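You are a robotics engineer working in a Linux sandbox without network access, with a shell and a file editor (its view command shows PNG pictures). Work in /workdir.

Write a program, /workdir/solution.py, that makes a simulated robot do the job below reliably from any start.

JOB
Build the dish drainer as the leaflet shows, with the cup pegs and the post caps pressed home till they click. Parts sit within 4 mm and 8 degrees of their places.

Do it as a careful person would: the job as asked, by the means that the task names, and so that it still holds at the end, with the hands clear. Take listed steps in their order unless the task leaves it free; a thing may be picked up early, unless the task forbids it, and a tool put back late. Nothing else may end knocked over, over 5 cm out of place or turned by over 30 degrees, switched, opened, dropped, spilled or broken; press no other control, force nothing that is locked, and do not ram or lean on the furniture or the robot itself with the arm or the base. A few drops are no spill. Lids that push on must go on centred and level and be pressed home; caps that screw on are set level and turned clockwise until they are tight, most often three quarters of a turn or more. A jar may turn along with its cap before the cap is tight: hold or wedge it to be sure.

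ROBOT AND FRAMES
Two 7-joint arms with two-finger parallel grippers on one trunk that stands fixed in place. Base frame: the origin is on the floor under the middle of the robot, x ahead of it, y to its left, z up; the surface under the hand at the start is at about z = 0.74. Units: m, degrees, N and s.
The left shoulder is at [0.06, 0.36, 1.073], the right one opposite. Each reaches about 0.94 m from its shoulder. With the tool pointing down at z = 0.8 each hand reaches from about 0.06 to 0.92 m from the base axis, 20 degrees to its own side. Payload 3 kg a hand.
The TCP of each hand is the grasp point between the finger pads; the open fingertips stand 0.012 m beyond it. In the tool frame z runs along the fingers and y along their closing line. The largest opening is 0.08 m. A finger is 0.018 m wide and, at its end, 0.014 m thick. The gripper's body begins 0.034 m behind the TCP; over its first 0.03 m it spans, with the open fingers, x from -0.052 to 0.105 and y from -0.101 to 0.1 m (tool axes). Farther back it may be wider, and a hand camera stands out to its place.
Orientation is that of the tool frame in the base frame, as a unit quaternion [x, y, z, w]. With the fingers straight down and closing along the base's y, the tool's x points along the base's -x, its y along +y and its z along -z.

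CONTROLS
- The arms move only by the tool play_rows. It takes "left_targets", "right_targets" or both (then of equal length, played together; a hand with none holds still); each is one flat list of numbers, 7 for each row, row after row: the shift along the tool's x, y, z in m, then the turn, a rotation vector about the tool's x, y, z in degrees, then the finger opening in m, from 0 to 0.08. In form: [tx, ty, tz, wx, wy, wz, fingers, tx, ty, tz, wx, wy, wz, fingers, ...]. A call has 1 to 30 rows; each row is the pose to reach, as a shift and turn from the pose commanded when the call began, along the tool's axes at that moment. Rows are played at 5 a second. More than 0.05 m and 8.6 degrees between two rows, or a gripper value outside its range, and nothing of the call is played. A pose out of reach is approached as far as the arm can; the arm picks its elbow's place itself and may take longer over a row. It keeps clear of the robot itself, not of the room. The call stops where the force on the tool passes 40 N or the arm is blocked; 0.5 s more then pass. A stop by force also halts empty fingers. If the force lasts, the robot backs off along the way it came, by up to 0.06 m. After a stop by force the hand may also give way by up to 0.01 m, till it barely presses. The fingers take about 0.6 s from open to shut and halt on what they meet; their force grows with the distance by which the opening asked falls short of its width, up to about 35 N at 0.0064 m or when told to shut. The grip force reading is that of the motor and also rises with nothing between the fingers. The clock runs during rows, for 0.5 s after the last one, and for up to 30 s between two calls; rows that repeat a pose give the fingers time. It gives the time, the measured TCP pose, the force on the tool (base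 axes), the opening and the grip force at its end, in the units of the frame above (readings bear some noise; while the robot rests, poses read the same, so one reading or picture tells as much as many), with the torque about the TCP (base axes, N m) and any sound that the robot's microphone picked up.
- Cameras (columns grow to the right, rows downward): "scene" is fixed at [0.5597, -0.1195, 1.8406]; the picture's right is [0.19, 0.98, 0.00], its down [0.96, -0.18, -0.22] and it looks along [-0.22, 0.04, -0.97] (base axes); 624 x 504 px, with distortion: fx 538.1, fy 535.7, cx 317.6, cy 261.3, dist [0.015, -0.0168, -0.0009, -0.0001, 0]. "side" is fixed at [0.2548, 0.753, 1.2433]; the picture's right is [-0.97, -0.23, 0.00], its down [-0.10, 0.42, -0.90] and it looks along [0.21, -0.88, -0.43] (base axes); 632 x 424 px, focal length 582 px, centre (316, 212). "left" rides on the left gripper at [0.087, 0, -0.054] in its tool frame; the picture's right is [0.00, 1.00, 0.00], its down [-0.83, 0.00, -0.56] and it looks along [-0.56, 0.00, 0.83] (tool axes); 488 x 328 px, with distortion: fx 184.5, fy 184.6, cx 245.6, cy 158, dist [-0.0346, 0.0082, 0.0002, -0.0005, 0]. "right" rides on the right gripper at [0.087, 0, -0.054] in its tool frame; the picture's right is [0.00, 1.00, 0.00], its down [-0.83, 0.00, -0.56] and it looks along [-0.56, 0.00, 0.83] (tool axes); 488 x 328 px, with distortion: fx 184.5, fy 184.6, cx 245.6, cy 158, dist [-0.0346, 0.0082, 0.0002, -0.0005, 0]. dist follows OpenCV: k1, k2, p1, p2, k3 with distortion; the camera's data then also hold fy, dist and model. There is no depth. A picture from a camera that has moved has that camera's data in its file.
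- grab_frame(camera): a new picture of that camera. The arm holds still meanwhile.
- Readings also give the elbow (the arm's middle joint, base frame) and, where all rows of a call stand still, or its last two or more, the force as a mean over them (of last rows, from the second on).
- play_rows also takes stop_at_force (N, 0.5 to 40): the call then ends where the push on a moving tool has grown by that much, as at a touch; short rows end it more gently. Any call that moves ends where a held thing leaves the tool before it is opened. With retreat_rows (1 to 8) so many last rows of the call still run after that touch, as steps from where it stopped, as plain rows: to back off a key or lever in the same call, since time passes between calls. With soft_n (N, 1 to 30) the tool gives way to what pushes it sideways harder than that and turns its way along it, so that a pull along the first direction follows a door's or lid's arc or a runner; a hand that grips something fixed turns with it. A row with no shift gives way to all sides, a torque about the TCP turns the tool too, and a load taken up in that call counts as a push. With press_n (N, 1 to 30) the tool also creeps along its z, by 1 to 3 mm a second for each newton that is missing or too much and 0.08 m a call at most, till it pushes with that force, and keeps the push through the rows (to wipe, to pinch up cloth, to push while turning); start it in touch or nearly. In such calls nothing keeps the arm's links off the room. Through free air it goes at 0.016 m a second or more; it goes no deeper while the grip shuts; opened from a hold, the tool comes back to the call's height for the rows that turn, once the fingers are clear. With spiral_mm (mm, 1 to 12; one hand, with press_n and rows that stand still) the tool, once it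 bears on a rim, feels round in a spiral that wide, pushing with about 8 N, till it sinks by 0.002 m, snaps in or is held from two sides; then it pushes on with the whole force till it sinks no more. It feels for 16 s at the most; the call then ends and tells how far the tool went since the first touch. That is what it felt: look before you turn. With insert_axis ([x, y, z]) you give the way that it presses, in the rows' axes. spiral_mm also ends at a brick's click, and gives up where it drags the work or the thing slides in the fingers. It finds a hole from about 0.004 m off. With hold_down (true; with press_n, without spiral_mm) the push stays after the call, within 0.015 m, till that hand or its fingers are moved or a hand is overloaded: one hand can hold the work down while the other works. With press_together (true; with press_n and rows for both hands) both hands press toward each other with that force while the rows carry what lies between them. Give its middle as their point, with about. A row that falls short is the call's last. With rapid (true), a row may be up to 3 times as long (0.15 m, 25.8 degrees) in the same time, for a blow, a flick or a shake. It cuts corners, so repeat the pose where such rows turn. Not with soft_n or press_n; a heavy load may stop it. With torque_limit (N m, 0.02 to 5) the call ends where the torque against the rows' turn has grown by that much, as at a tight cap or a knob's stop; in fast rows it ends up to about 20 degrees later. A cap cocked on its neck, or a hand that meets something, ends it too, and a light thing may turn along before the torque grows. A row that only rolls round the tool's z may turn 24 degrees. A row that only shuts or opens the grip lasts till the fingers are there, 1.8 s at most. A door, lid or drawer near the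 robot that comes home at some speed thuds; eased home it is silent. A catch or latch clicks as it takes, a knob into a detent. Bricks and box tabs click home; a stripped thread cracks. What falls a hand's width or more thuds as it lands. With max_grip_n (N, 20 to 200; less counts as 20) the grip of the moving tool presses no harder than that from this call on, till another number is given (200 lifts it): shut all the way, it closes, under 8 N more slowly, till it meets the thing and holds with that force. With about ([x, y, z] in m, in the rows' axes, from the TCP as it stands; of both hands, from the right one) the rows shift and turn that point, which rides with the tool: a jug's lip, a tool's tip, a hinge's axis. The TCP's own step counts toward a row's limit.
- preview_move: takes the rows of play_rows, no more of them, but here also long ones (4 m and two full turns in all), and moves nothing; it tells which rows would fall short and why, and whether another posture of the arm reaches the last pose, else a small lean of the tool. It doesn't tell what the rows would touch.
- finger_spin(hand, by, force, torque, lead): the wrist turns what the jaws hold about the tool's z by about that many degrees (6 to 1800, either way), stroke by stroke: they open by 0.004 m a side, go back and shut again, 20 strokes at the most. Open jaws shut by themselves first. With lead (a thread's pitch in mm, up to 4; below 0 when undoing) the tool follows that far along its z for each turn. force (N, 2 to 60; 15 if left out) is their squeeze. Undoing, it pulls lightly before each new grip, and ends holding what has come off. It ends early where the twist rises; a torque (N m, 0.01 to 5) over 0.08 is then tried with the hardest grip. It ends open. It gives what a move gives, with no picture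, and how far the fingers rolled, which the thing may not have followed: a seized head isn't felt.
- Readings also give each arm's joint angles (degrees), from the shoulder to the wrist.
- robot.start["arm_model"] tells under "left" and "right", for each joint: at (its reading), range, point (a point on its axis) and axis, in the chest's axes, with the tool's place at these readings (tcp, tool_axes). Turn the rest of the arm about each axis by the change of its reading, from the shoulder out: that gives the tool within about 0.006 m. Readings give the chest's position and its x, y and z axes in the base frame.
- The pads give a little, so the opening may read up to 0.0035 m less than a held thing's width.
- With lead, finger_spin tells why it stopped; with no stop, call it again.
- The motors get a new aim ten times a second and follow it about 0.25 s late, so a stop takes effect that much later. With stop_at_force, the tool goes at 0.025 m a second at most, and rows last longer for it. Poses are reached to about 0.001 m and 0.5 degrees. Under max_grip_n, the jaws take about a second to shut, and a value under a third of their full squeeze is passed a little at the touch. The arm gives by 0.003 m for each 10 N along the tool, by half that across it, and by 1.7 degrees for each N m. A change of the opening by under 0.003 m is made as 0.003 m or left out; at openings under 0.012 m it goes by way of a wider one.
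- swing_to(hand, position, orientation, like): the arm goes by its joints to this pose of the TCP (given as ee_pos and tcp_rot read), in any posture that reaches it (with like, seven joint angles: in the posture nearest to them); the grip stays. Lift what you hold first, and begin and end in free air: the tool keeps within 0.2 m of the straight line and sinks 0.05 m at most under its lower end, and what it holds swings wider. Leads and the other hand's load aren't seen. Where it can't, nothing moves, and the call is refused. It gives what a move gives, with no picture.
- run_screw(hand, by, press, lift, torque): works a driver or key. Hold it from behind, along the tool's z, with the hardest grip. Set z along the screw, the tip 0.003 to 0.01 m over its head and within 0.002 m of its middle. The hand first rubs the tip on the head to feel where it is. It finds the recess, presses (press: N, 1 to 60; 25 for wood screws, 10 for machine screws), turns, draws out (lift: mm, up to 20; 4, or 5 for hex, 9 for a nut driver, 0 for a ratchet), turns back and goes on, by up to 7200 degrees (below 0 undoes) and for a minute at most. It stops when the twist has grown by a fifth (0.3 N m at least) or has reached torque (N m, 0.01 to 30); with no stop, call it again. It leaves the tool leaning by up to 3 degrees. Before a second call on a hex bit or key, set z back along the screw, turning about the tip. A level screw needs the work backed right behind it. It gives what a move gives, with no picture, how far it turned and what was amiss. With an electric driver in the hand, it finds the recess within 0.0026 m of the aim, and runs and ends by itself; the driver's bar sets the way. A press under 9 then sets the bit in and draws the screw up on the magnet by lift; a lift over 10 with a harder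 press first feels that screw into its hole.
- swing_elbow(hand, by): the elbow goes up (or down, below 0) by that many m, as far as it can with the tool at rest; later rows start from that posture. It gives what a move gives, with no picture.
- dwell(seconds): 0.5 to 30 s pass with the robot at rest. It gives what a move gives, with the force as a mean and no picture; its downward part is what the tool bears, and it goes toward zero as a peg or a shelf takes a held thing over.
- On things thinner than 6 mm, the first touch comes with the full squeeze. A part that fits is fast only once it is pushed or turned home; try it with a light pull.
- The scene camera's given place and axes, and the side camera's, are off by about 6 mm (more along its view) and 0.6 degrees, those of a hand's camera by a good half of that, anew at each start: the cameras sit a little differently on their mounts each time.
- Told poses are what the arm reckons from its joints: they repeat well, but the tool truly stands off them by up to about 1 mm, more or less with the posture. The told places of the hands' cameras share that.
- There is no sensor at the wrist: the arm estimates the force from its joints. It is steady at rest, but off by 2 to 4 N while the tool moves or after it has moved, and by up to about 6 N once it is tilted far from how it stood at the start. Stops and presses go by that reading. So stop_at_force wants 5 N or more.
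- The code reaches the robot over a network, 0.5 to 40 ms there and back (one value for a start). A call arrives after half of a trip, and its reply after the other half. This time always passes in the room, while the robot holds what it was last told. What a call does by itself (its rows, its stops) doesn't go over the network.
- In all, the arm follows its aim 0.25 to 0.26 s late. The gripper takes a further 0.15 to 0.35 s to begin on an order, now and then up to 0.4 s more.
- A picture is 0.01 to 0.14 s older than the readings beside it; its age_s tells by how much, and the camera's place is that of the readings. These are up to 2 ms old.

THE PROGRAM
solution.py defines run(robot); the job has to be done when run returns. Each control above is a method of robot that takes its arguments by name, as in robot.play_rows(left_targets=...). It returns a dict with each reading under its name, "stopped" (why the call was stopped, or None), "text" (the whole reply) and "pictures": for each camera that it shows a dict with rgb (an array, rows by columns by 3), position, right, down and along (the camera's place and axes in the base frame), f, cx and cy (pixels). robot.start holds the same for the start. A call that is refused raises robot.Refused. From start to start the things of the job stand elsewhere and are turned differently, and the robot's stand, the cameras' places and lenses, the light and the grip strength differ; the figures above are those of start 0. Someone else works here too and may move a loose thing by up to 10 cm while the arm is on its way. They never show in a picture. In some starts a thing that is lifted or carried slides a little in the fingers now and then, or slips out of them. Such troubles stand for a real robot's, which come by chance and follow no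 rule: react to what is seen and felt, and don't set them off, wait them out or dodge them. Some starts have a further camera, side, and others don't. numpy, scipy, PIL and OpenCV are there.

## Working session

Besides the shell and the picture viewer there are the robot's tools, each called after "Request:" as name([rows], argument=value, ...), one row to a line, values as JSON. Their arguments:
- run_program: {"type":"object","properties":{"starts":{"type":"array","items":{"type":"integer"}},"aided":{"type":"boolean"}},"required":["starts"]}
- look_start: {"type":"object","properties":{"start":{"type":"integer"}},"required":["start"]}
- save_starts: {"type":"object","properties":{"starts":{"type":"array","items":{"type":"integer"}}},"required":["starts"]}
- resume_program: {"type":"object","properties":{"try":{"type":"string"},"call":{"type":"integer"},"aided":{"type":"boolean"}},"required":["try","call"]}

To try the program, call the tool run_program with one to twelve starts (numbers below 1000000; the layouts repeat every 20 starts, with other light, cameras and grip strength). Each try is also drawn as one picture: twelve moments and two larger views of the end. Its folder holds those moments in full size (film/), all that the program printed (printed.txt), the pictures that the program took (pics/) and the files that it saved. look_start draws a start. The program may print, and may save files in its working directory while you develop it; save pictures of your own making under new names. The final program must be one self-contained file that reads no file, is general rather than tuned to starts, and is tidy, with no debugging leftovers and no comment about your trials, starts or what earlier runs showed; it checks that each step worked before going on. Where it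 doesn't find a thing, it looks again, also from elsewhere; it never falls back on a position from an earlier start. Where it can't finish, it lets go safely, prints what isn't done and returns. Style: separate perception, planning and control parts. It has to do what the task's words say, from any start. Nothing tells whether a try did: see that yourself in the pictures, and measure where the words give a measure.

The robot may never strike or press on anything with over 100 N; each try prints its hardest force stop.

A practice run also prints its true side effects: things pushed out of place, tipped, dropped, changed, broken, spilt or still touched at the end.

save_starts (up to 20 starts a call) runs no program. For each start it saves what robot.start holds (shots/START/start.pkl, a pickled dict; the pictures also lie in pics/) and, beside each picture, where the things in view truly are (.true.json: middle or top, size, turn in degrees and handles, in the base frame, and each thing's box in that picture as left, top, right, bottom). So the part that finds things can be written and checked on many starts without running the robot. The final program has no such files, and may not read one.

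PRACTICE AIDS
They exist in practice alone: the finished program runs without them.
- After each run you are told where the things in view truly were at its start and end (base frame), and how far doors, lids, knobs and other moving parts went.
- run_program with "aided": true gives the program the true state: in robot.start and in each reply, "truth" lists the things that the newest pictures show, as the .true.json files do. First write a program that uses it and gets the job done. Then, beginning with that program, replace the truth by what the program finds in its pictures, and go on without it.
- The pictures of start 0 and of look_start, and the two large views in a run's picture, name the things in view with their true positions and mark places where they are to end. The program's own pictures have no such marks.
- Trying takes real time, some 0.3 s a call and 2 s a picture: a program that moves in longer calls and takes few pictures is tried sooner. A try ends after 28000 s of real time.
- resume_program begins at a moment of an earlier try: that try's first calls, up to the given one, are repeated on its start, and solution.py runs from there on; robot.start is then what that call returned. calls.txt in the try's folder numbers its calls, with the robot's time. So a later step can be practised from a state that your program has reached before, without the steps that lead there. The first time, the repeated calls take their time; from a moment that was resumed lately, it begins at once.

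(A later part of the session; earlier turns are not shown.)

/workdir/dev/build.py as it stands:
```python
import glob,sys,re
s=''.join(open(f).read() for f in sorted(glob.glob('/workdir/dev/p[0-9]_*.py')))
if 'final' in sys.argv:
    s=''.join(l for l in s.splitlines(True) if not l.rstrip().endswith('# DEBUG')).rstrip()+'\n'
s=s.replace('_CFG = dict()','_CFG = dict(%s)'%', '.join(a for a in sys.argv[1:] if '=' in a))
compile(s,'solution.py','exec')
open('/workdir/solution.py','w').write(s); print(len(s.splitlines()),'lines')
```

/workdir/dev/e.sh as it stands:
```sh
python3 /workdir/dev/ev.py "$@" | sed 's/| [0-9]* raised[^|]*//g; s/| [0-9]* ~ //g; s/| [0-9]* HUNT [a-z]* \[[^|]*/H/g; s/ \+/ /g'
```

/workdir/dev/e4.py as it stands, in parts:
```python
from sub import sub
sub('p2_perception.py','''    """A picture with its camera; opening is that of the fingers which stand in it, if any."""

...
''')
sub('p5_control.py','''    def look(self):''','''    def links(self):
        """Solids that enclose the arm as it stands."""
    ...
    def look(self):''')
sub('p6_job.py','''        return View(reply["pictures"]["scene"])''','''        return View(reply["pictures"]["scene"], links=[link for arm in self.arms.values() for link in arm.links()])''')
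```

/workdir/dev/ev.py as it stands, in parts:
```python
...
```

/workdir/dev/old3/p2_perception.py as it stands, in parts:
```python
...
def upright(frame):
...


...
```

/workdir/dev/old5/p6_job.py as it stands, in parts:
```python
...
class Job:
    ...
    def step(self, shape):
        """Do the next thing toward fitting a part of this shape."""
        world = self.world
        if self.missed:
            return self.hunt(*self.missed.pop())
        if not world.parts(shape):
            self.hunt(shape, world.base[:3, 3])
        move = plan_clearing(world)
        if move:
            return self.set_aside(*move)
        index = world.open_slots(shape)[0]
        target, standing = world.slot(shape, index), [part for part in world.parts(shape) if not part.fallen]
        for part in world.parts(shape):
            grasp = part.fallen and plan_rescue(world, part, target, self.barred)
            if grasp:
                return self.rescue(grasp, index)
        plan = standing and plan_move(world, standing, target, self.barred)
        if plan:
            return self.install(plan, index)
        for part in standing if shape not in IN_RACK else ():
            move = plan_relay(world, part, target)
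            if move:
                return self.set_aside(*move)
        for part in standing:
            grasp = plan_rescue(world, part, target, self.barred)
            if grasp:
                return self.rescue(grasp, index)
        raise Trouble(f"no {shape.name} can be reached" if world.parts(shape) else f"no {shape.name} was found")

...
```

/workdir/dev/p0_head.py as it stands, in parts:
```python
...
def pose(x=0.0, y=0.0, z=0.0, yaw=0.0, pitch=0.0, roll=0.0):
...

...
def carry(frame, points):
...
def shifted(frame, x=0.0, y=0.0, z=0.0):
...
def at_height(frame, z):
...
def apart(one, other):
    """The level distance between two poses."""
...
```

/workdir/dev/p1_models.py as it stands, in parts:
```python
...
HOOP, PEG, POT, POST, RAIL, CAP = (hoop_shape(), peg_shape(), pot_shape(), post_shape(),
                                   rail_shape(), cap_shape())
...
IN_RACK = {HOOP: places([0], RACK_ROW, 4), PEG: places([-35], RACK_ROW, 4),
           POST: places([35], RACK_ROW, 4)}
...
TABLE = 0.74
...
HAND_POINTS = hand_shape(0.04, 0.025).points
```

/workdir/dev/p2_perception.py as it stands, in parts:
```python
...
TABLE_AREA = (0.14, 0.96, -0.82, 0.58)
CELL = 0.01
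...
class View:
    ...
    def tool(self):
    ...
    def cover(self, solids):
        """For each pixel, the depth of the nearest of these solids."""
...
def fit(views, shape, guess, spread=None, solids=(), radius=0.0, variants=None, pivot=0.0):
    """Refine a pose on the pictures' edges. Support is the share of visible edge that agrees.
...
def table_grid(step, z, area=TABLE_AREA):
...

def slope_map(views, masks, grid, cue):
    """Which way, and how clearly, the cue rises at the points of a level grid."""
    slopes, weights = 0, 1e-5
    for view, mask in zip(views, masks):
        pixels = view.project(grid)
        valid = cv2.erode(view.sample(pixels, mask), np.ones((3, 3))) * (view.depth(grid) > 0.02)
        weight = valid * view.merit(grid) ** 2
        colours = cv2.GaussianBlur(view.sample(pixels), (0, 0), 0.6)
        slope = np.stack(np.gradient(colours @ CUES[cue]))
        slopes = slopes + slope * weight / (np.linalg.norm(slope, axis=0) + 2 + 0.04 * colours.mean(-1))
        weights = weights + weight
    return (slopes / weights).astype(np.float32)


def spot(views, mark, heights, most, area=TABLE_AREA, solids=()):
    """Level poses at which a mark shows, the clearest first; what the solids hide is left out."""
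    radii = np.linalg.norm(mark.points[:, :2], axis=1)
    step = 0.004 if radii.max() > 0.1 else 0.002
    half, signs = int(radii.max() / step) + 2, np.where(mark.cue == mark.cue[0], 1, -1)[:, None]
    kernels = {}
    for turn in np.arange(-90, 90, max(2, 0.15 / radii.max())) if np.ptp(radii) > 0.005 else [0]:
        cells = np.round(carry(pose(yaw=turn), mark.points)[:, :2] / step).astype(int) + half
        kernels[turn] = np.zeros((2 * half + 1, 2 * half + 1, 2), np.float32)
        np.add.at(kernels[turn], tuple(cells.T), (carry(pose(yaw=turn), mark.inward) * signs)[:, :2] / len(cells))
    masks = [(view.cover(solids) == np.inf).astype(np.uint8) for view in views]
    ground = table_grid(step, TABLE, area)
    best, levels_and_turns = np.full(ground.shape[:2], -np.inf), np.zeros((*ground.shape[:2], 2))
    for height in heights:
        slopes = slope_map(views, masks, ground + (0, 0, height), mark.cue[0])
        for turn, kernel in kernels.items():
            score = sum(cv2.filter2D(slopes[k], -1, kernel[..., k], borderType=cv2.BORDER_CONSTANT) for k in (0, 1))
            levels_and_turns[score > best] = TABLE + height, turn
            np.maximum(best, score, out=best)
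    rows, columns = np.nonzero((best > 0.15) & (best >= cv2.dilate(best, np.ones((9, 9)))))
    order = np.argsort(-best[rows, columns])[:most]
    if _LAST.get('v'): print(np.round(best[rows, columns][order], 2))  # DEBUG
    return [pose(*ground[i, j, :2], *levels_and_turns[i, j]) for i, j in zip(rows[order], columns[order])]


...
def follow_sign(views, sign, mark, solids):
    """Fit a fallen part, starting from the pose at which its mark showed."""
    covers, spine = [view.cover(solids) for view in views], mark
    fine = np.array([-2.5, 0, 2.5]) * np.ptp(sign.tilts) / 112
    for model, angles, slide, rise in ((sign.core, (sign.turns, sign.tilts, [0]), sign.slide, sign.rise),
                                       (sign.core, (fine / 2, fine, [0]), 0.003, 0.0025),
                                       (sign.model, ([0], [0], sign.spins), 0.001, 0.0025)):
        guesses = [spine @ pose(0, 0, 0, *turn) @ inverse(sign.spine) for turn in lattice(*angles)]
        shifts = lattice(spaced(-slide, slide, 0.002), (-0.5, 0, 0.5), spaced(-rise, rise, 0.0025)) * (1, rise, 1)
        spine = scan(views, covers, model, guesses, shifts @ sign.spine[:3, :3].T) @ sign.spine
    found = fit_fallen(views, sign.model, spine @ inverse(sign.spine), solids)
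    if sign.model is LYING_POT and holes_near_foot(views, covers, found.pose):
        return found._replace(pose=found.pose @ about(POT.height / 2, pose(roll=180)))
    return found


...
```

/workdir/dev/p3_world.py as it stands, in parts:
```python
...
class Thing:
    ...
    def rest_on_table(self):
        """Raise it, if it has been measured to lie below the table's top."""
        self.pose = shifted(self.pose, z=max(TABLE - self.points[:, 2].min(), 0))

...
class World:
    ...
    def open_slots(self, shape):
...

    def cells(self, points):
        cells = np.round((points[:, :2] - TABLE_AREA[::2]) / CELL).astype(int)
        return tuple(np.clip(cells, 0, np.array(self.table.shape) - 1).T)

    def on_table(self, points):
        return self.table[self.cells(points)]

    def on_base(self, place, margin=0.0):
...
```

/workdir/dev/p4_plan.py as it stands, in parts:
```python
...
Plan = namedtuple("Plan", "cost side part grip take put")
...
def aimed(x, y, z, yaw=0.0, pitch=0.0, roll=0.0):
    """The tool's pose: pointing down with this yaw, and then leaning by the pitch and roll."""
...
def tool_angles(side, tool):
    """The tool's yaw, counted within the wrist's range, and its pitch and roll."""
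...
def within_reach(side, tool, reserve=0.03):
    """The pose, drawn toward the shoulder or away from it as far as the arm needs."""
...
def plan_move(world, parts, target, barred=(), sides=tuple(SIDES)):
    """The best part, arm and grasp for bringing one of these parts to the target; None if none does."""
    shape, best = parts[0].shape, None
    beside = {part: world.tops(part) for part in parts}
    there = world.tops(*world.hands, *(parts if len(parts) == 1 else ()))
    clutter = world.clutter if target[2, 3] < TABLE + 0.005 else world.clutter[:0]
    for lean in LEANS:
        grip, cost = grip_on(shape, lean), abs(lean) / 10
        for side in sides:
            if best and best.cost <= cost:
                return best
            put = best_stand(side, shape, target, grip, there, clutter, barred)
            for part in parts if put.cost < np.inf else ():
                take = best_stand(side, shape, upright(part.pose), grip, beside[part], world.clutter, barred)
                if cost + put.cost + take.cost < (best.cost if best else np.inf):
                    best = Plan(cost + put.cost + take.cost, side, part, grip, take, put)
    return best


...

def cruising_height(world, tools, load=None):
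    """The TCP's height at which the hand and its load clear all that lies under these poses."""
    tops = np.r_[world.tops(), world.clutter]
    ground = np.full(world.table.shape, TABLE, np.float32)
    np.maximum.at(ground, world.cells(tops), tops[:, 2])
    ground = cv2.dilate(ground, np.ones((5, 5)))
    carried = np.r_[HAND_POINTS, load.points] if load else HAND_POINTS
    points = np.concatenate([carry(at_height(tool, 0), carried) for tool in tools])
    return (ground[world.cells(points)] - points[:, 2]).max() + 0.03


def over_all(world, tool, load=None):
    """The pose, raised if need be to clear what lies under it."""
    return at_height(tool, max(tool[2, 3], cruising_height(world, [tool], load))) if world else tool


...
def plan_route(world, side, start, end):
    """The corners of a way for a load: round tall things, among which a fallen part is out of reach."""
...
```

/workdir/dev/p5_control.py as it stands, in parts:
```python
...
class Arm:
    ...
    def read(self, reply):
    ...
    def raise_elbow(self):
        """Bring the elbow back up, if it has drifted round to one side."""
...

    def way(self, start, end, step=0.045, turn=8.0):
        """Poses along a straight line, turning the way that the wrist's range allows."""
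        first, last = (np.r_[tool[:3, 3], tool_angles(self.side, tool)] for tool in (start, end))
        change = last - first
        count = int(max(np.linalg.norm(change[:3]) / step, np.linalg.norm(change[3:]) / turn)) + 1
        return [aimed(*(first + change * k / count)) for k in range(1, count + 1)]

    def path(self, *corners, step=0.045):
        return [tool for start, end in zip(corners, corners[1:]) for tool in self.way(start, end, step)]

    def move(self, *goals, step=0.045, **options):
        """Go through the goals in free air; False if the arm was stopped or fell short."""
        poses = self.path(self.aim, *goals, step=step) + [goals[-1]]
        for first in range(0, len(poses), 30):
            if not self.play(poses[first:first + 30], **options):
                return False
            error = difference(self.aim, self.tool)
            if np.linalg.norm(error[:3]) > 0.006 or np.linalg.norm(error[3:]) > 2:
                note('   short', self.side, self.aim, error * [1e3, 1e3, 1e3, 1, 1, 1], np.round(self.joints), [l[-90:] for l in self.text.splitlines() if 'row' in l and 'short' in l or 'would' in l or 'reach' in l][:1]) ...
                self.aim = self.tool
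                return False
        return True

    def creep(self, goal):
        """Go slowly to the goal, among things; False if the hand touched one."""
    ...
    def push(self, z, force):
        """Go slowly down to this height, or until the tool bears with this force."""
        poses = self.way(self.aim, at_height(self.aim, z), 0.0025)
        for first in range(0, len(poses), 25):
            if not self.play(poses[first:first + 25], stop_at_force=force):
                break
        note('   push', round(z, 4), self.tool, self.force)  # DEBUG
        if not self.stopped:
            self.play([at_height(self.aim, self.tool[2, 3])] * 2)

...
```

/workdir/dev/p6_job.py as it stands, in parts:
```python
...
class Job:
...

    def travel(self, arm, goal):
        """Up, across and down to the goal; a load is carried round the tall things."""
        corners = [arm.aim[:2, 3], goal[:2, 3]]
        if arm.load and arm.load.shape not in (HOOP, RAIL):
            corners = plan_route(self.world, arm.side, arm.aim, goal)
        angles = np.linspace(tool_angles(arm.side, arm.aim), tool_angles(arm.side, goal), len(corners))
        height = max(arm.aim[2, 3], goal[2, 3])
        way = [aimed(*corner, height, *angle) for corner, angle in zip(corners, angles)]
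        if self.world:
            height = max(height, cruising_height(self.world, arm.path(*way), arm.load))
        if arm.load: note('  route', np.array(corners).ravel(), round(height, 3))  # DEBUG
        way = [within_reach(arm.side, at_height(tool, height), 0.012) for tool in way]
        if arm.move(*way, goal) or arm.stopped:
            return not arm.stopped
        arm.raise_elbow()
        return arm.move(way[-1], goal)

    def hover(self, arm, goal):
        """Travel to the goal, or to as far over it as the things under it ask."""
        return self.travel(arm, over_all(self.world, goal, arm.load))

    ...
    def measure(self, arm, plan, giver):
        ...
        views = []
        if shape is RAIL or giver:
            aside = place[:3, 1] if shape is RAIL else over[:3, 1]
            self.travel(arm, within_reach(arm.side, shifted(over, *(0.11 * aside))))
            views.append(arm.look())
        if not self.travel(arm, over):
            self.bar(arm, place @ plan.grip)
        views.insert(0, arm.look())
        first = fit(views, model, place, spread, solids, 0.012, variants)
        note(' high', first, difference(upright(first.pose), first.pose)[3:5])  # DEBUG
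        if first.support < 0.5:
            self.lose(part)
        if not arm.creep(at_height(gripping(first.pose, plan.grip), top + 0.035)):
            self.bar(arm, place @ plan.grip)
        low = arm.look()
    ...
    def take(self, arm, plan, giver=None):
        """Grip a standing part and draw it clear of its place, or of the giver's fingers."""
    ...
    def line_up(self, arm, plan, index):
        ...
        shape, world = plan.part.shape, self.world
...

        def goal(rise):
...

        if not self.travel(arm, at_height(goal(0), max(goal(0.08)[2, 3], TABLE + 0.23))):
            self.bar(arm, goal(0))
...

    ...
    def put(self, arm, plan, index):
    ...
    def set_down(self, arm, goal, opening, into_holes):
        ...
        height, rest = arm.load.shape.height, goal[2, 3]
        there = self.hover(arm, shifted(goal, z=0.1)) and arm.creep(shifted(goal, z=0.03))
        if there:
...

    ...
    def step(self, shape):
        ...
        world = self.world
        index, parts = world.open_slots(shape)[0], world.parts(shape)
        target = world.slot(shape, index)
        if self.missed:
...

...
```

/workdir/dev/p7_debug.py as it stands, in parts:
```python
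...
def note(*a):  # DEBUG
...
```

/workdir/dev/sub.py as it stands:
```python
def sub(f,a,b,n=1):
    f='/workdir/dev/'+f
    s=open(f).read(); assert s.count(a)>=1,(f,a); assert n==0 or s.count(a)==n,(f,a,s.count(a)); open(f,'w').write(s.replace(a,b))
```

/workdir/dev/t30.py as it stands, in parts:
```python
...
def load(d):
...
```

```bash
cd /workdir/dev; mkdir -p old7; cp p*.py old7/; cat > /tmp/e1.py <<'EOF'
import sys; sys.path.insert(0,'/workdir/dev')
from sub import sub
# grid cells as a free function
sub('p2_perception.py','''def slope_map(views''','''def cells(points, step=CELL):
    """The indices of these points in the table's grid."""
    first, last = np.array(TABLE_AREA[::2]), np.array(TABLE_AREA[1::2]) - step
    return tuple(np.round((np.clip(points[:, :2], first, last) - first) / step).astype(int).T)


def slope_map(views''')
sub('p2_perception.py','''        cells = np.round(carry(pose(yaw=turn), mark.points)[:, :2] / step).astype(int) + half
        kernels[turn] = np.zeros((2 * half + 1, 2 * half + 1, 2), np.float32)
        np.add.at(kernels[turn], tuple(cells.T), (carry(pose(yaw=turn), mark.inward) * signs)[:, :2] / len(cells))
''','''        taps = np.round(carry(pose(yaw=turn), mark.points)[:, :2] / step).astype(int) + half
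        kernels[turn] = np.zeros((2 * half + 1, 2 * half + 1, 2), np.float32)
        np.add.at(kernels[turn], tuple(taps.T), (carry(pose(yaw=turn), mark.inward) * signs)[:, :2] / len(taps))
''')
sub('p3_world.py','''    def cells(self, points):
        cells = np.round((points[:, :2] - TABLE_AREA[::2]) / CELL).astype(int)
        return tuple(np.clip(cells, 0, np.array(self.table.shape) - 1).T)

    def on_table(self, points):
        return self.table[self.cells(points)]
''','''    def on_table(self, points):
        return self.table[cells(points)]
''')
sub('p4_plan.py','''def cruising_height(world, tools, load=None):
    """The TCP's height at which the hand and its load clear all that lies under these poses."""
    tops = np.r_[world.tops(), world.clutter]
    ground = np.full(world.table.shape, TABLE, np.float32)
    np.maximum.at(ground, world.cells(tops), tops[:, 2])
    ground = cv2.dilate(ground, np.ones((5, 5)))
    carried = np.r_[HAND_POINTS, load.points] if load else HAND_POINTS
    points = np.concatenate([carry(at_height(tool, 0), carried) for tool in tools])
    return (ground[world.cells(points)] - points[:, 2]).max() + 0.03


def over_all(world, tool, load=None):
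    """The pose, raised if need be to clear what lies under it."""
    return at_height(tool, max(tool[2, 3], cruising_height(world, [tool], load))) if world else tool
''','''def path(side, corners, step=0.045, turn=8.0):
    """Poses on straight lines from corner to corner, turning the way that the wrist's range allows."""
    stations, tools = [np.r_[tool[:3, 3], tool_angles(side, tool)] for tool in corners], []
    for first, change in zip(stations, np.diff(stations, axis=0)):
        count = int(max(np.linalg.norm(change[:3]) / step, np.linalg.norm(change[3:]) / turn)) + 1
        tools += [aimed(*(first + change * k / count)) for k in range(1, count + 1)]
    return tools


def clear_heights(world, tools, load=None):
    """For each pose, the TCP's height at which the hand and its load clear what lies under and near them."""
    tops, step = np.r_[world.tops(), world.clutter], 0.004
    ground = np.full(table_grid(step, 0).shape[:2], TABLE + 0.01, np.float32)
    np.maximum.at(ground, cells(tops, step), tops[:, 2])
    ground = cv2.dilate(ground, cv2.getStructuringElement(cv2.MORPH_ELLIPSE, (11, 11)))
    carried = np.r_[HAND_POINTS, load.points] if load else HAND_POINTS
    hanging = [carry(at_height(tool, 0), carried) for tool in tools]
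    return np.array([(ground[cells(points, step)] - points[:, 2]).max() for points in hanging]) + 0.035


def over_all(world, tool, load=None):
    """The pose, raised if need be to clear what lies under it."""
    return at_height(tool, max(tool[2, 3], clear_heights(world, [tool], load)[0])) if world else tool
''')
s=open('/workdir/dev/p4_plan.py').read()
s+='''

def plan_way(world, side, start, end, load, direct):
    """Poses that lead up, across and down to the end; a load is carried as low as the things on its way allow."""
    corners = [start[:2, 3], end[:2, 3]]
    if load and load.shape not in (HOOP, RAIL) and not direct:
        corners = plan_route(world, side, start, end)
    angles = np.linspace(tool_angles(side, start), tool_angles(side, end), len(corners))
    height = max(start[2, 3], end[2, 3])
    way = [aimed(*corner, height, *angle) for corner, angle in zip(corners, angles)]
    tools = [within_reach(side, tool, 0.012) for tool in way[:1] + path(side, way, 0.025)]
    heights = clear_heights(world, tools, load) if world else np.zeros(len(tools))
    if not load:
        return [within_reach(side, at_height(tool, max(height, *heights)), 0.012) for tool in way] + [end]
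    heights[[0, -1]] = np.maximum(heights[[0, -1]], (start[2, 3], end[2, 3]))
    ramps = 0.025 * np.abs(np.arange(len(tools)) - np.arange(len(tools))[:, None])
    note('  route', np.array(corners).ravel(), np.round((heights - ramps).max(1)[::2], 2))  # DEBUG
    return [at_height(tool, z) for tool, z in zip(tools, (heights - ramps).max(1))] + [end]
'''
open('/workdir/dev/p4_plan.py','w').write(s)
sub('p5_control.py','''    def way(self, start, end, step=0.045, turn=8.0):
        """Poses along a straight line, turning the way that the wrist's range allows."""
        first, last = (np.r_[tool[:3, 3], tool_angles(self.side, tool)] for tool in (start, end))
        change = last - first
        count = int(max(np.linalg.norm(change[:3]) / step, np.linalg.norm(change[3:]) / turn)) + 1
        return [aimed(*(first + change * k / count)) for k in range(1, count + 1)]

    def path(self, *corners, step=0.045):
        return [tool for start, end in zip(corners, corners[1:]) for tool in self.way(start, end, step)]

''','')
sub('p5_control.py','self.path(self.aim, *goals, step=step) + [goals[-1]]','path(self.side, [self.aim, *goals], step) + [goals[-1]]')
sub('p5_control.py','self.way(self.aim, at_height(self.aim, z), 0.0025)','path(self.side, [self.aim, at_height(self.aim, z)], 0.0025)')
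s=open('/workdir/dev/p6_job.py').read()
a=s.index('    def travel(self'); b=s.index('    def hover(self')
s=s[:a]+'''    def travel(self, arm, goal):
        """Go to the goal over all things; False if the arm was stopped, or fell short twice."""
        for direct in (False, True):
            if arm.move(*plan_way(self.world, arm.side, arm.aim, goal, arm.load, direct)) or arm.stopped:
                return not arm.stopped
            arm.raise_elbow()
        return False

'''+s[b:]
open('/workdir/dev/p6_job.py','w').write(s)
sub('p6_job.py','''        if not self.travel(arm, at_height(goal(0), max(goal(0.08)[2, 3], TABLE + 0.23))):''','''        if not self.hover(arm, goal(entry + 0.04)):''')
sub('p6_job.py','self.hover(arm, shifted(goal, z=0.1)) and arm.creep(shifted(goal, z=0.03))','self.hover(arm, shifted(goal, z=0.05)) and arm.creep(shifted(goal, z=0.03))')
# on-base parts first
sub('p6_job.py','''        index, parts = world.open_slots(shape)[0], world.parts(shape)
''','''        index = world.open_slots(shape)[0]
        parts = [part for part in world.parts(shape) if world.on_base(part.pose)] or world.parts(shape)
''')
# screens lower than the mark
sub('p2_perception.py','''    covers, spine = [view.cover(solids) for view in views], mark
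''','''    solids = [solid for solid in solids if solid[:, 2].max() > mark[2, 3] + 0.005]
    covers, spine = [view.cover(solids) for view in views], mark
''')
sub('p6_job.py','first = fit(views, model, place, spread, solids, 0.012, variants)','first = fit(views, model, place, spread, solids, 0.025 if shape is RAIL else 0.012, variants)')
sub('p3_world.py','''        """Raise it, if it has been measured to lie below the table's top."""
''','''        """Set it on the table's top, if it has been measured to stand about there or to lie below it."""
        if self.shape not in IN_RACK and not self.fallen and self.pose[2, 3] < TABLE + 0.006:
            self.pose = at_height(upright(self.pose), TABLE)
''')
# nearer parts first
sub('p4_plan.py','''                if cost + put.cost + take.cost < (best.cost if best else np.inf):
                    best = Plan(cost + put.cost + take.cost, side, part, grip, take, put)
''','''                total = cost + put.cost + take.cost + detours[part]
                if total < (best.cost if best else np.inf):
                    best = Plan(total, side, part, grip, take, put)
''')
sub('p4_plan.py','''    beside = {part: world.tops(part) for part in parts}
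''','''    beside = {part: world.tops(part) for part in parts}
    nearest = min(apart(part.pose, target) for part in parts)
    detours = {part: 5 * (apart(part.pose, target) - nearest) for part in parts}
''')
EOF
python3 /tmp/e1.py; grep -n 'cruising\|\.cells\|\.way(\|\.path(' p*.py; python3 - <<'EOF'
import pickle,glob,numpy as np
for f in sorted(glob.glob('/workdir/runs/02[2-5]*/world.pkl')):
    d=pickle.load(open(f,'rb')); b=d['base']; print(f[14:26], np.round(b[:2,3],2), round(np.degrees(np.arctan2(b[1,0],b[0,0]))), [ (np.round(r[:2,3],2).tolist(),round(np.degrees(np.arctan2(r[1,0],r[0,0])))) for r in d['racks']])
EOF
```

```text
022_start10/ [ 0.55 -0.16] 4 [([0.57, -0.47], 0), ([0.55, 0.15], 0)]
022_start13/ [ 0.48 -0.13] -1 [([0.52, -0.42], 0), ([0.5, 0.2], 0)]
022_start15/ [ 0.51 -0.19] -3 [([0.52, -0.52], -180), ([0.5, 0.1], 0)]
022_start3/w [ 0.53 -0.08] -2 [([0.57, -0.37], 180), ([0.55, 0.25], 0)]
022_start6/w [ 0.49 -0.13] -1 [([0.52, -0.42], 0), ([0.5, 0.2], 0)]
022_start8/w [ 0.6  -0.05] -5 [([0.62, -0.37], -180), ([0.6, 0.25], 0)]
023_start13/ [ 0.48 -0.13] -1 [([0.52, -0.42], 0), ([0.5, 0.2], 0)]
023_start15/ [ 0.51 -0.19] -3 [([0.52, -0.52], -180), ([0.5, 0.1], 0)]
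023_start17/ [ 0.51 -0.16] -3 [([0.52, -0.47], -179), ([0.5, 0.15], 0)]
023_start18/ [ 0.61 -0.06] 1 [([0.62, -0.37], -180), ([0.6, 0.25], 0)]
023_start19/ [ 0.5  -0.24] -5 [([0.52, -0.57], -180), ([0.5, 0.05], 0)]
023_start8/w [ 0.6  -0.05] -5 [([0.62, -0.37], -180), ([0.6, 0.25], 0)]
023_start9/w [ 0.53 -0.25] -2 [([0.56, -0.52], 0), ([0.55, 0.1], 0)]
024_start0/w [ 0.5 -0.1] -1 [([0.51, -0.42], -180), ([0.5, 0.2], 0)]
024_start12/ [ 0.51 -0.16] -5 [([0.52, -0.47], 0), ([0.5, 0.15], 0)]
024_start14/ [ 0.49 -0.27] 0 [([0.52, -0.57], 180), ([0.5, 0.05], 0)]
024_start2/w [ 0.5  -0.16] 5 [([0.51, -0.47], 0), ([0.5, 0.15], 0)]
024_start4/w [ 0.51 -0.18] -1 [([0.52, -0.47], 0), ([0.5, 0.15], 0)]
024_start7/w [ 0.5 -0.1] 6 [([0.52, -0.42], 0), ([0.5, 0.2], 0)]
025_start1/w [ 0.5  -0.25] -5 [([0.52, -0.57], 0), ([0.5, 0.05], 0)]
025_start11/ [ 0.54 -0.2 ] 1 [([0.57, -0.52], 0), ([0.55, 0.1], 0)]
025_start14/ [ 0.49 -0.27] 0 [([0.52, -0.57], 0), ([0.5, 0.05], 0)]
025_start16/ [ 0.51 -0.17] -1 [([0.52, -0.47], -180), ([0.5, 0.15], 0)]
025_start5/w [ 0.49 -0.16] 1 [([0.52, -0.47], 0), ([0.5, 0.15], 0)]
025_start9/w [ 0.53 -0.25] -2 [([0.57, -0.52], 0), ([0.55, 0.1], 0)]
```

```bash
cd /workdir; python3 dev/build.py hoop=0.25 peg=0.25 pot=0.25 post=0.25 cap=0.25 rail=0.0 most=4 far=0.5 seed=3; rm -rf runs/00* runs/01[0-4]*
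```

```text
2397 lines
```

Request:
run_program(starts=[16,14,2,7], aided=true)

```text
start 16: the program ran to its end; ended at 2315 s after 758 calls; force stops 0; side effects: none; picture: runs/026_start16/film.png
truly, at the start (base frame, m): drainer base middle [0.509, -0.175, 0.755], turned -91.0 degrees; plate hoop middle [0.516, -0.401, 0.791], turned -90.0 degrees; corner post middle [0.536, 0.219, 0.809], turned -90.0 degrees; plate hoop middle [0.516, -0.447, 0.791], turned -90.0 degrees; corner post middle [0.536, 0.173, 0.809], turned -90.0 degrees; plate hoop middle [0.516, -0.493, 0.791], turned -90.0 degrees; corner post middle [0.536, 0.127, 0.809], turned -90.0 degrees; plate hoop middle [0.516, -0.539, 0.791], turned -90.0 degrees; corner post middle [0.536, 0.081, 0.809], turned -90.0 degrees; cutlery pot middle [0.339, -0.421, 0.79], turned -54.0 degrees; side rail middle [0.296, -0.178, 0.747], turned -91.0 degrees; cutlery pot middle [0.35, -0.576, 0.79], turned -21.0 degrees; side rail middle [0.357, -0.155, 0.747], turned -87.0 degrees; cup peg middle [0.466, 0.219, 0.792], turned -90.0 degrees; post cap middle [0.344, 0.157, 0.749], turned 43.0 degrees; cup peg middle [0.466, 0.173, 0.792], turned -90.0 degrees
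truly, at the end (base frame, m): drainer base middle [0.509, -0.175, 0.755], turned -91.0 degrees; plate hoop middle [0.511, -0.032, 0.797], turned -91.0 degrees; corner post middle [0.536, 0.219, 0.809], turned -90.0 degrees; plate hoop middle [0.51, -0.069, 0.797], turned -91.0 degrees; corner post middle [0.536, 0.173, 0.809], turned -90.0 degrees; plate hoop middle [0.509, -0.103, 0.797], turned -91.0 degrees; corner post middle [0.536, 0.127, 0.809], turned -90.0 degrees; plate hoop middle [0.509, -0.134, 0.797], turned -91.0 degrees; corner post middle [0.536, 0.081, 0.809], turned -90.0 degrees; cutlery pot middle [0.339, -0.421, 0.79], turned -54.0 degrees; side rail middle [0.296, -0.178, 0.747], turned -91.0 degrees; cutlery pot middle [0.35, -0.576, 0.79], turned -21.0 degrees; side rail middle [0.357, -0.155, 0.747], turned -87.0 degrees; cup peg middle [0.466, 0.219, 0.792], turned -90.0 degrees; post cap middle [0.344, 0.157, 0.749], turned 43.0 degrees; cup peg middle [0.466, 0.173, 0.792], turned -90.0 degrees
Gave up: no further cup peg was found that the hands can get at.
Not fitted: 1 x plate hoop, 3 x cup peg, 2 x cutlery pot, 4 x corner post, 2 x side rail, 4 x post cap

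start 14: the program ran to its end; ended at 959 s after 519 calls; force stops 0; side effects: none; picture: runs/026_start14/film.png
truly, at the start (base frame, m): drainer base middle [0.488, -0.271, 0.755], turned -90.0 degrees; plate hoop middle [0.516, -0.501, 0.791], turned -90.0 degrees; corner post middle [0.536, 0.119, 0.809], turned -90.0 degrees; plate hoop middle [0.516, -0.547, 0.791], turned -90.0 degrees; corner post middle [0.536, 0.073, 0.809], turned -90.0 degrees; plate hoop middle [0.516, -0.593, 0.791], turned -90.0 degrees; corner post middle [0.536, 0.027, 0.809], turned -90.0 degrees; plate hoop middle [0.516, -0.639, 0.791], turned -90.0 degrees; corner post middle [0.536, -0.019, 0.809], turned -90.0 degrees; cutlery pot middle [0.358, -0.518, 0.79], turned -96.0 degrees; side rail middle [0.287, -0.223, 0.747], turned -91.0 degrees; cutlery pot middle [0.318, -0.597, 0.79], turned -79.0 degrees; side rail middle [0.352, -0.293, 0.747], turned -91.0 degrees; cup peg middle [0.466, 0.119, 0.792], turned -90.0 degrees; post cap middle [0.394, -0.016, 0.749], turned 43.0 degrees; cup peg middle [0.466, 0.073, 0.792], turned -90.0 degrees
truly, at the end (base frame, m): drainer base middle [0.488, -0.271, 0.755], turned -90.0 degrees; plate hoop middle [0.488, -0.132, 0.797], turned -90.0 degrees; corner post middle [0.406, -0.106, 0.816], turned -90.0 degrees; plate hoop middle [0.489, -0.165, 0.797], turned -90.0 degrees; corner post middle [0.571, -0.107, 0.816], turned -46.0 degrees; plate hoop middle [0.489, -0.2, 0.797], turned -90.0 degrees; corner post middle [0.406, -0.436, 0.816], turned -30.0 degrees; plate hoop middle [0.488, -0.234, 0.797], turned -90.0 degrees; corner post middle [0.57, -0.436, 0.816], turned -150.0 degrees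; cutlery pot middle [0.522, -0.397, 0.8], turned -81.0 degrees; side rail middle [0.571, -0.271, 0.862], turned -90.0 degrees; cutlery pot middle [0.454, -0.398, 0.8], turned -80.0 degrees; side rail middle [0.406, -0.271, 0.862], turned -90.0 degrees; cup peg middle [0.451, -0.334, 0.799], turned -91.0 degrees; post cap middle [0.571, -0.107, 0.878], turned 48.0 degrees; cup peg middle [0.527, -0.334, 0.799], turned -91.0 degrees

start 2: the program ran to its end; ended at 1847 s after 934 calls; force stops 0; side effects: none; picture: runs/026_start2/film.png
truly, at the start (base frame, m): drainer base middle [0.5, -0.155, 0.755], turned -85.0 degrees; plate hoop middle [0.516, -0.401, 0.791], turned -90.0 degrees; corner post middle [0.536, 0.219, 0.809], turned -90.0 degrees; plate hoop middle [0.516, -0.447, 0.791], turned -90.0 degrees; corner post middle [0.536, 0.173, 0.809], turned -90.0 degrees; plate hoop middle [0.516, -0.493, 0.791], turned -90.0 degrees; corner post middle [0.536, 0.127, 0.809], turned -90.0 degrees; plate hoop middle [0.516, -0.539, 0.791], turned -90.0 degrees; corner post middle [0.536, 0.081, 0.809], turned -90.0 degrees; cutlery pot middle [0.379, -0.404, 0.79], turned 0.0 degrees; side rail middle [0.29, -0.201, 0.747], turned -95.0 degrees; cutlery pot middle [0.648, -0.465, 0.79], turned 160.0 degrees; side rail middle [0.355, -0.139, 0.747], turned -89.0 degrees; cup peg middle [0.466, 0.219, 0.792], turned -90.0 degrees; post cap middle [0.369, 0.093, 0.749], turned -127.0 degrees; cup peg middle [0.466, 0.173, 0.792], turned -90.0 degrees
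truly, at the end (base frame, m): drainer base middle [0.5, -0.155, 0.755], turned -85.0 degrees; plate hoop middle [0.488, -0.016, 0.797], turned -85.0 degrees; corner post middle [0.404, 0.002, 0.816], turned -100.0 degrees; plate hoop middle [0.491, -0.05, 0.797], turned -85.0 degrees; corner post middle [0.567, 0.016, 0.816], turned -145.0 degrees; plate hoop middle [0.493, -0.082, 0.797], turned -85.0 degrees; corner post middle [0.432, -0.327, 0.816], turned -146.0 degrees; plate hoop middle [0.496, -0.118, 0.797], turned -85.0 degrees; corner post middle [0.595, -0.313, 0.816], turned -145.0 degrees; cutlery pot middle [0.476, -0.284, 0.8], turned -9.0 degrees; side rail middle [0.418, -0.163, 0.862], turned -85.0 degrees; cutlery pot middle [0.545, -0.278, 0.8], turned 180.0 degrees; side rail middle [0.582, -0.148, 0.862], turned -85.0 degrees; cup peg middle [0.468, -0.221, 0.799], turned -116.0 degrees; post cap middle [0.567, 0.016, 0.878], turned -142.0 degrees; cup peg middle [0.543, -0.214, 0.799], turned -85.0 degrees
Gave up: no further post cap was found that the hands can get at.
Not fitted: 1 x post cap

start 7: the program ran to its end; ended at 1997 s after 735 calls; force stops 0; side effects: none; picture: runs/026_start7/film.png
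truly, at the start (base frame, m): drainer base middle [0.497, -0.096, 0.755], turned -85.0 degrees; plate hoop middle [0.516, -0.351, 0.791], turned -90.0 degrees; corner post middle [0.536, 0.269, 0.809], turned -90.0 degrees; plate hoop middle [0.516, -0.397, 0.791], turned -90.0 degrees; corner post middle [0.536, 0.223, 0.809], turned -90.0 degrees; plate hoop middle [0.516, -0.443, 0.791], turned -90.0 degrees; corner post middle [0.536, 0.177, 0.809], turned -90.0 degrees; plate hoop middle [0.516, -0.489, 0.791], turned -90.0 degrees; corner post middle [0.536, 0.131, 0.809], turned -90.0 degrees; cutlery pot middle [0.403, -0.408, 0.79], turned -88.0 degrees; side rail middle [0.311, -0.085, 0.747], turned -92.0 degrees; cutlery pot middle [0.355, -0.49, 0.79], turned 128.0 degrees; side rail middle [0.353, -0.11, 0.747], turned -90.0 degrees; cup peg middle [0.466, 0.269, 0.792], turned -90.0 degrees; post cap middle [0.362, 0.132, 0.749], turned -160.0 degrees; cup peg middle [0.466, 0.223, 0.792], turned -90.0 degrees
truly, at the end (base frame, m): drainer base middle [0.497, -0.096, 0.755], turned -85.0 degrees; plate hoop middle [0.484, 0.043, 0.797], turned -85.0 degrees; corner post middle [0.468, 0.1, 0.748], turned -91.0 degrees; plate hoop middle [0.487, 0.009, 0.797], turned -84.0 degrees; corner post middle [0.563, 0.076, 0.816], turned -130.0 degrees; plate hoop middle [0.49, -0.025, 0.797], turned -85.0 degrees; corner post middle [0.431, -0.268, 0.816], turned 25.0 degrees; plate hoop middle [0.493, -0.058, 0.797], turned -85.0 degrees; corner post middle [0.594, -0.253, 0.816], turned 170.0 degrees; cutlery pot middle [0.543, -0.218, 0.8], turned -68.0 degrees; side rail middle [0.311, -0.086, 0.747], turned -92.0 degrees; cutlery pot middle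 [0.474, -0.225, 0.8], turned 5.0 degrees; side rail middle [0.268, -0.113, 0.747], turned -89.0 degrees; cup peg middle [0.466, -0.162, 0.799], turned -114.0 degrees; post cap middle [0.362, 0.132, 0.749], turned -160.0 degrees; cup peg middle [0.541, -0.154, 0.799], turned -100.0 degrees
Gave up: no further corner post was found that the hands can get at.
Not fitted: 1 x corner post, 2 x side rail, 4 x post cap
```

```bash
cd /workdir; sh dev/e.sh 026 | cut -c1-3500
```

```text
== 026_start14

 | 015 ASIDE rail 0 right (.351 -.292 .740 -.9) (.336 -.232 .740 -.1) [2.0 t0 o33] [1.3 t0 o 
 | 153 INJECT (.597 .058 .821 -165.0) H| 163 FOUND cap [.59 .05 .75] 0 true [191 64.8 0] 0 | 191 SWING left (.379 .680 1.079 179.9) [-138 63 114 130 -54 89 -2]
== 026_start16

 | 057 INJECT (.422 .047 .865 -165.3) H| 067 FOUND peg [.37 -0 .75] 93 true [-92.9 -178 -42.2] 0 | 067 RESCUE peg 1 right 8.3 False skew 0 [] [-3 -0 6] [84.1 -3.27 0] .022
 | 071 LAY peg (.281 .048 .753 44.4) [224 -0 0] 90 H| 072 SWING right (.382 -.678 1.082 -179.5) [-147 48 116 132 -43 78 -11] | 082 FOUND peg [.31 .08 .75] 93 true [-152 -94.5 -42.7] 0 | 082 RESCUE peg 1 right 1.4 True skew 0 [] [-6 0 38] [43.9 2.6 -0] .027
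 | 086 OFFER right [18 8 22 154 138 74 -170]
 | 090 INJECT (.358 -.085 .921 176.5) H| 100 FOUND peg [.31 -.09 .76] 88 true [-157 -261 -30] 0 | 100 RESCUE peg 1 left 2.0 True skew 0 [] [0 0 30] [-176 -1.61 -0] .027
 | 104 OFFER left [57 8 -17 154 140 78 -167] | 104 short right (.341 .059 1.166 -170.5) [.79 -8.58 .39 .33 .14 .53] [7 -16 44 117 11 76 37] [rm can: row 19 (row 19: the arm would meet the other arm; sh | 104 short right (.341 .059 1.166 -170.5) [.33 -8.86 .39 .11 .01 .53] [7 -16 43 117 12 76 37] [arm can: row 2 (row 2: the arm would meet the other arm; sho
 | 108 INJECT (.447 -.183 .880 -166.2) H| 118 FOUND peg [.47 -.16 .76] 93 true [1.1 -332 -32.7] 0 | 118 RESCUE peg 1 right 12.1 False skew 0 [] [-6.93 0 2] [13.3 -27 0] .022 | 121 short right (.421 -.170 .768 -166.9) [-.46 -.15 -29.8 .06 .03 -.08] [-117 -25 151 166 -0 -33 26] [row 1 (row 1: joint 6 at its end (1 is at the should
 | 121 touch [-12.8 -3.13 26.6] | 121 short right (.380 -.680 1.080 180.0) [-27.5 507 51.7 -3.13 -27.2 -12.5] [-122 12 164 138 150 -33 -129] [ 6 (row 6: joint 3, 6 at its end (1 is at the | 121 short right (.380 -.680 1.080 180.0) [-26.6 507 47.9 -3.25 -27.3 -12.5] [-122 13 163 138 150 -33 -129] [ 1 (row 1: joint 3, 6 at its end (1 is at the 
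 | 121 short right (.406 -.173 1.080 -167.3) [22.4 -1.34 40.9 -.83 -.3 -.15] [-122 14 162 138 150 -33 -130] [ 1 (row 1: joint 3, 6 at its end (1 is at the sh | 121 SWING right (.405 -.174 1.033 -167.1) [-122 14 162 138 150 -33 -130]
 H| 131 FOUND peg [.47 -.16 .76] 93 true [.54 -332 -31.6] 0 | 131 RESCUE peg 1 right 11.7 False skew 0 [] [-7.73 0 3.93] [13.2 -12.3 0] .022 H
 | 144 FOUND peg [.47 -.16 .76] 93 true [.5 -333 -31.9] 0 | 144 RESCUE peg 1 left 12.0 False skew 0 [] [-7.73 0 3.93] [13.1 -12.3 0] .022 H| 157 FOUND peg [.47 -.16 .76] 93 true [1.11 -333 -32.3] 0
 | 157 RESCUE peg 1 left 12.5 False skew 0 [] [-6.93 0 2] [13.2 -27.4 0] .022 H| 170 FOUND peg [.47 -.16 .76] 93 true [.65 -333 -31.8] 0 | 170 RESCUE peg 1 right 13.3 False skew 0 [] [-8.86 -2.37 3.54] [11.1 -12 15.1] .022
 | 174 LAY peg (.301 .048 .763 -91.0) [89 -10 -0] 95 H| 185 FOUND peg [.3 .09 .75] 93 true [-166 -81.4 -41.9] 0 | 185 RESCUE peg 1 right 1.4 True skew 0 [] [-3 0 38] [89.2 2.96 0] .027 | 189 OFFER right [21 8 19 154 138 74 -170]
 | 193 INJECT (.359 -.062 .948 175.8) H| 203 FOUND peg [.38 -.12 .75] 93 true [-86.6 -294 -42.7] 0 | 203 RESCUE peg 1 left 32.2 False skew 0 [rail hoop] [-7.73 0 74.1] [-84.2 17.8 0] .02
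 | 203 ASIDE hoop 0 right (.509 -.135 .751 -.8) (.515 -.400 .744 .1) [2.5 t0 o20] [.0 t0 o27 | 205 touch [.24 -.31 18.9] | 205 TROUBLE the hand did not get to its place | 205 HOPELESS peg [.38 -.12 .75] H
 HHHHHHHH
 HHHHHHHH
 H
== 026_start2

 | 015 ASIDE rail 0 left (.354 -.140 .740 1.4) (.344 -.140 .740 1.4) [.8 t180 o33] [.8 t180 
 | 174 INJECT (.479 .221 .807 171.9) HHHHHHH
 HHHH| 269 FOUND cap [.54 .5 .83] 107 true [-31.8 485 -49.5] 0
 | 269 RESCUE cap 3 left 7.4 False skew 0 [] [0 0 9] [.85 -47.4 0] .037 HHHHHH
 HHHHHHHH
 HHHH
== 026_start7

 | 015 ASIDE rail 0 left (.353 -.111 .740 .4) (.268 -.111 .740 .4) [1.5 t180 o26] [1.5 t180 
 | 091 INJECT (.476 -.225 .968 170.7) H| 101 FOUND pot [.47 -.29 .78] 103 true [3.69 -.39 -.8] 103 | 101 RESCUE pot 1 right 3.5 True skew 0 [] [-9.18 .07 42.5] [-89 28.5 0] .068
 | 105 OFFER right [29 1 16 151 137 53 -162]
 | 117 INJECT (.336 -.011 .891 -137.8) H| 127 FOUND post [.35 -.08 .75] 91 true [1.91 .08 .94] 90 | 127 RESCUE post 0 right 13.4 False skew -15 [] [-6 -.02 120] [82.2 -.6 0] .023
 | 131 LAY post (.378 .183 .754 -39.4) [141 -0 -0] 90 H| 142 FOUND post [.33 .22 .75] 91 true [.41 .52 .6] 90 | 142 RESCUE post 0 left 2.1 True skew 0 [] [-5.8 -0 30.6] [-39.2 16 -0] .03 | 146 OFFER left [21 2 24 151 136 53 -161]
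 | 158 INJECT (.349 .115 .895 -129.4) H| 163 SWING left (.380 .679 1.079 -179.8) [-129 80 116 129 -65 104 5] | 168 FOUND post [.26 .12 .75] 92 true [-.31 .88 1.46] 90 | 168 RESCUE post 1 right 2.8 True skew 0 [] [-3 -0 42] [209 2.31 0] .03
 | 168 SWING left (.378 .679 1.080 180.0) [-129 82 117 129 -66 106 5] | 172 OFFER right [65 9 -24 154 140 79 -166]
 | 192 INJECT (.381 .071 .906 171.9) H| 202 FOUND post [.47 .1 .75] 90 true [.35 1 -.03] 90 | 202 HOPELESS post [.47 .1 .75] HHH
 HHHHHHHH
 HHHHH
```

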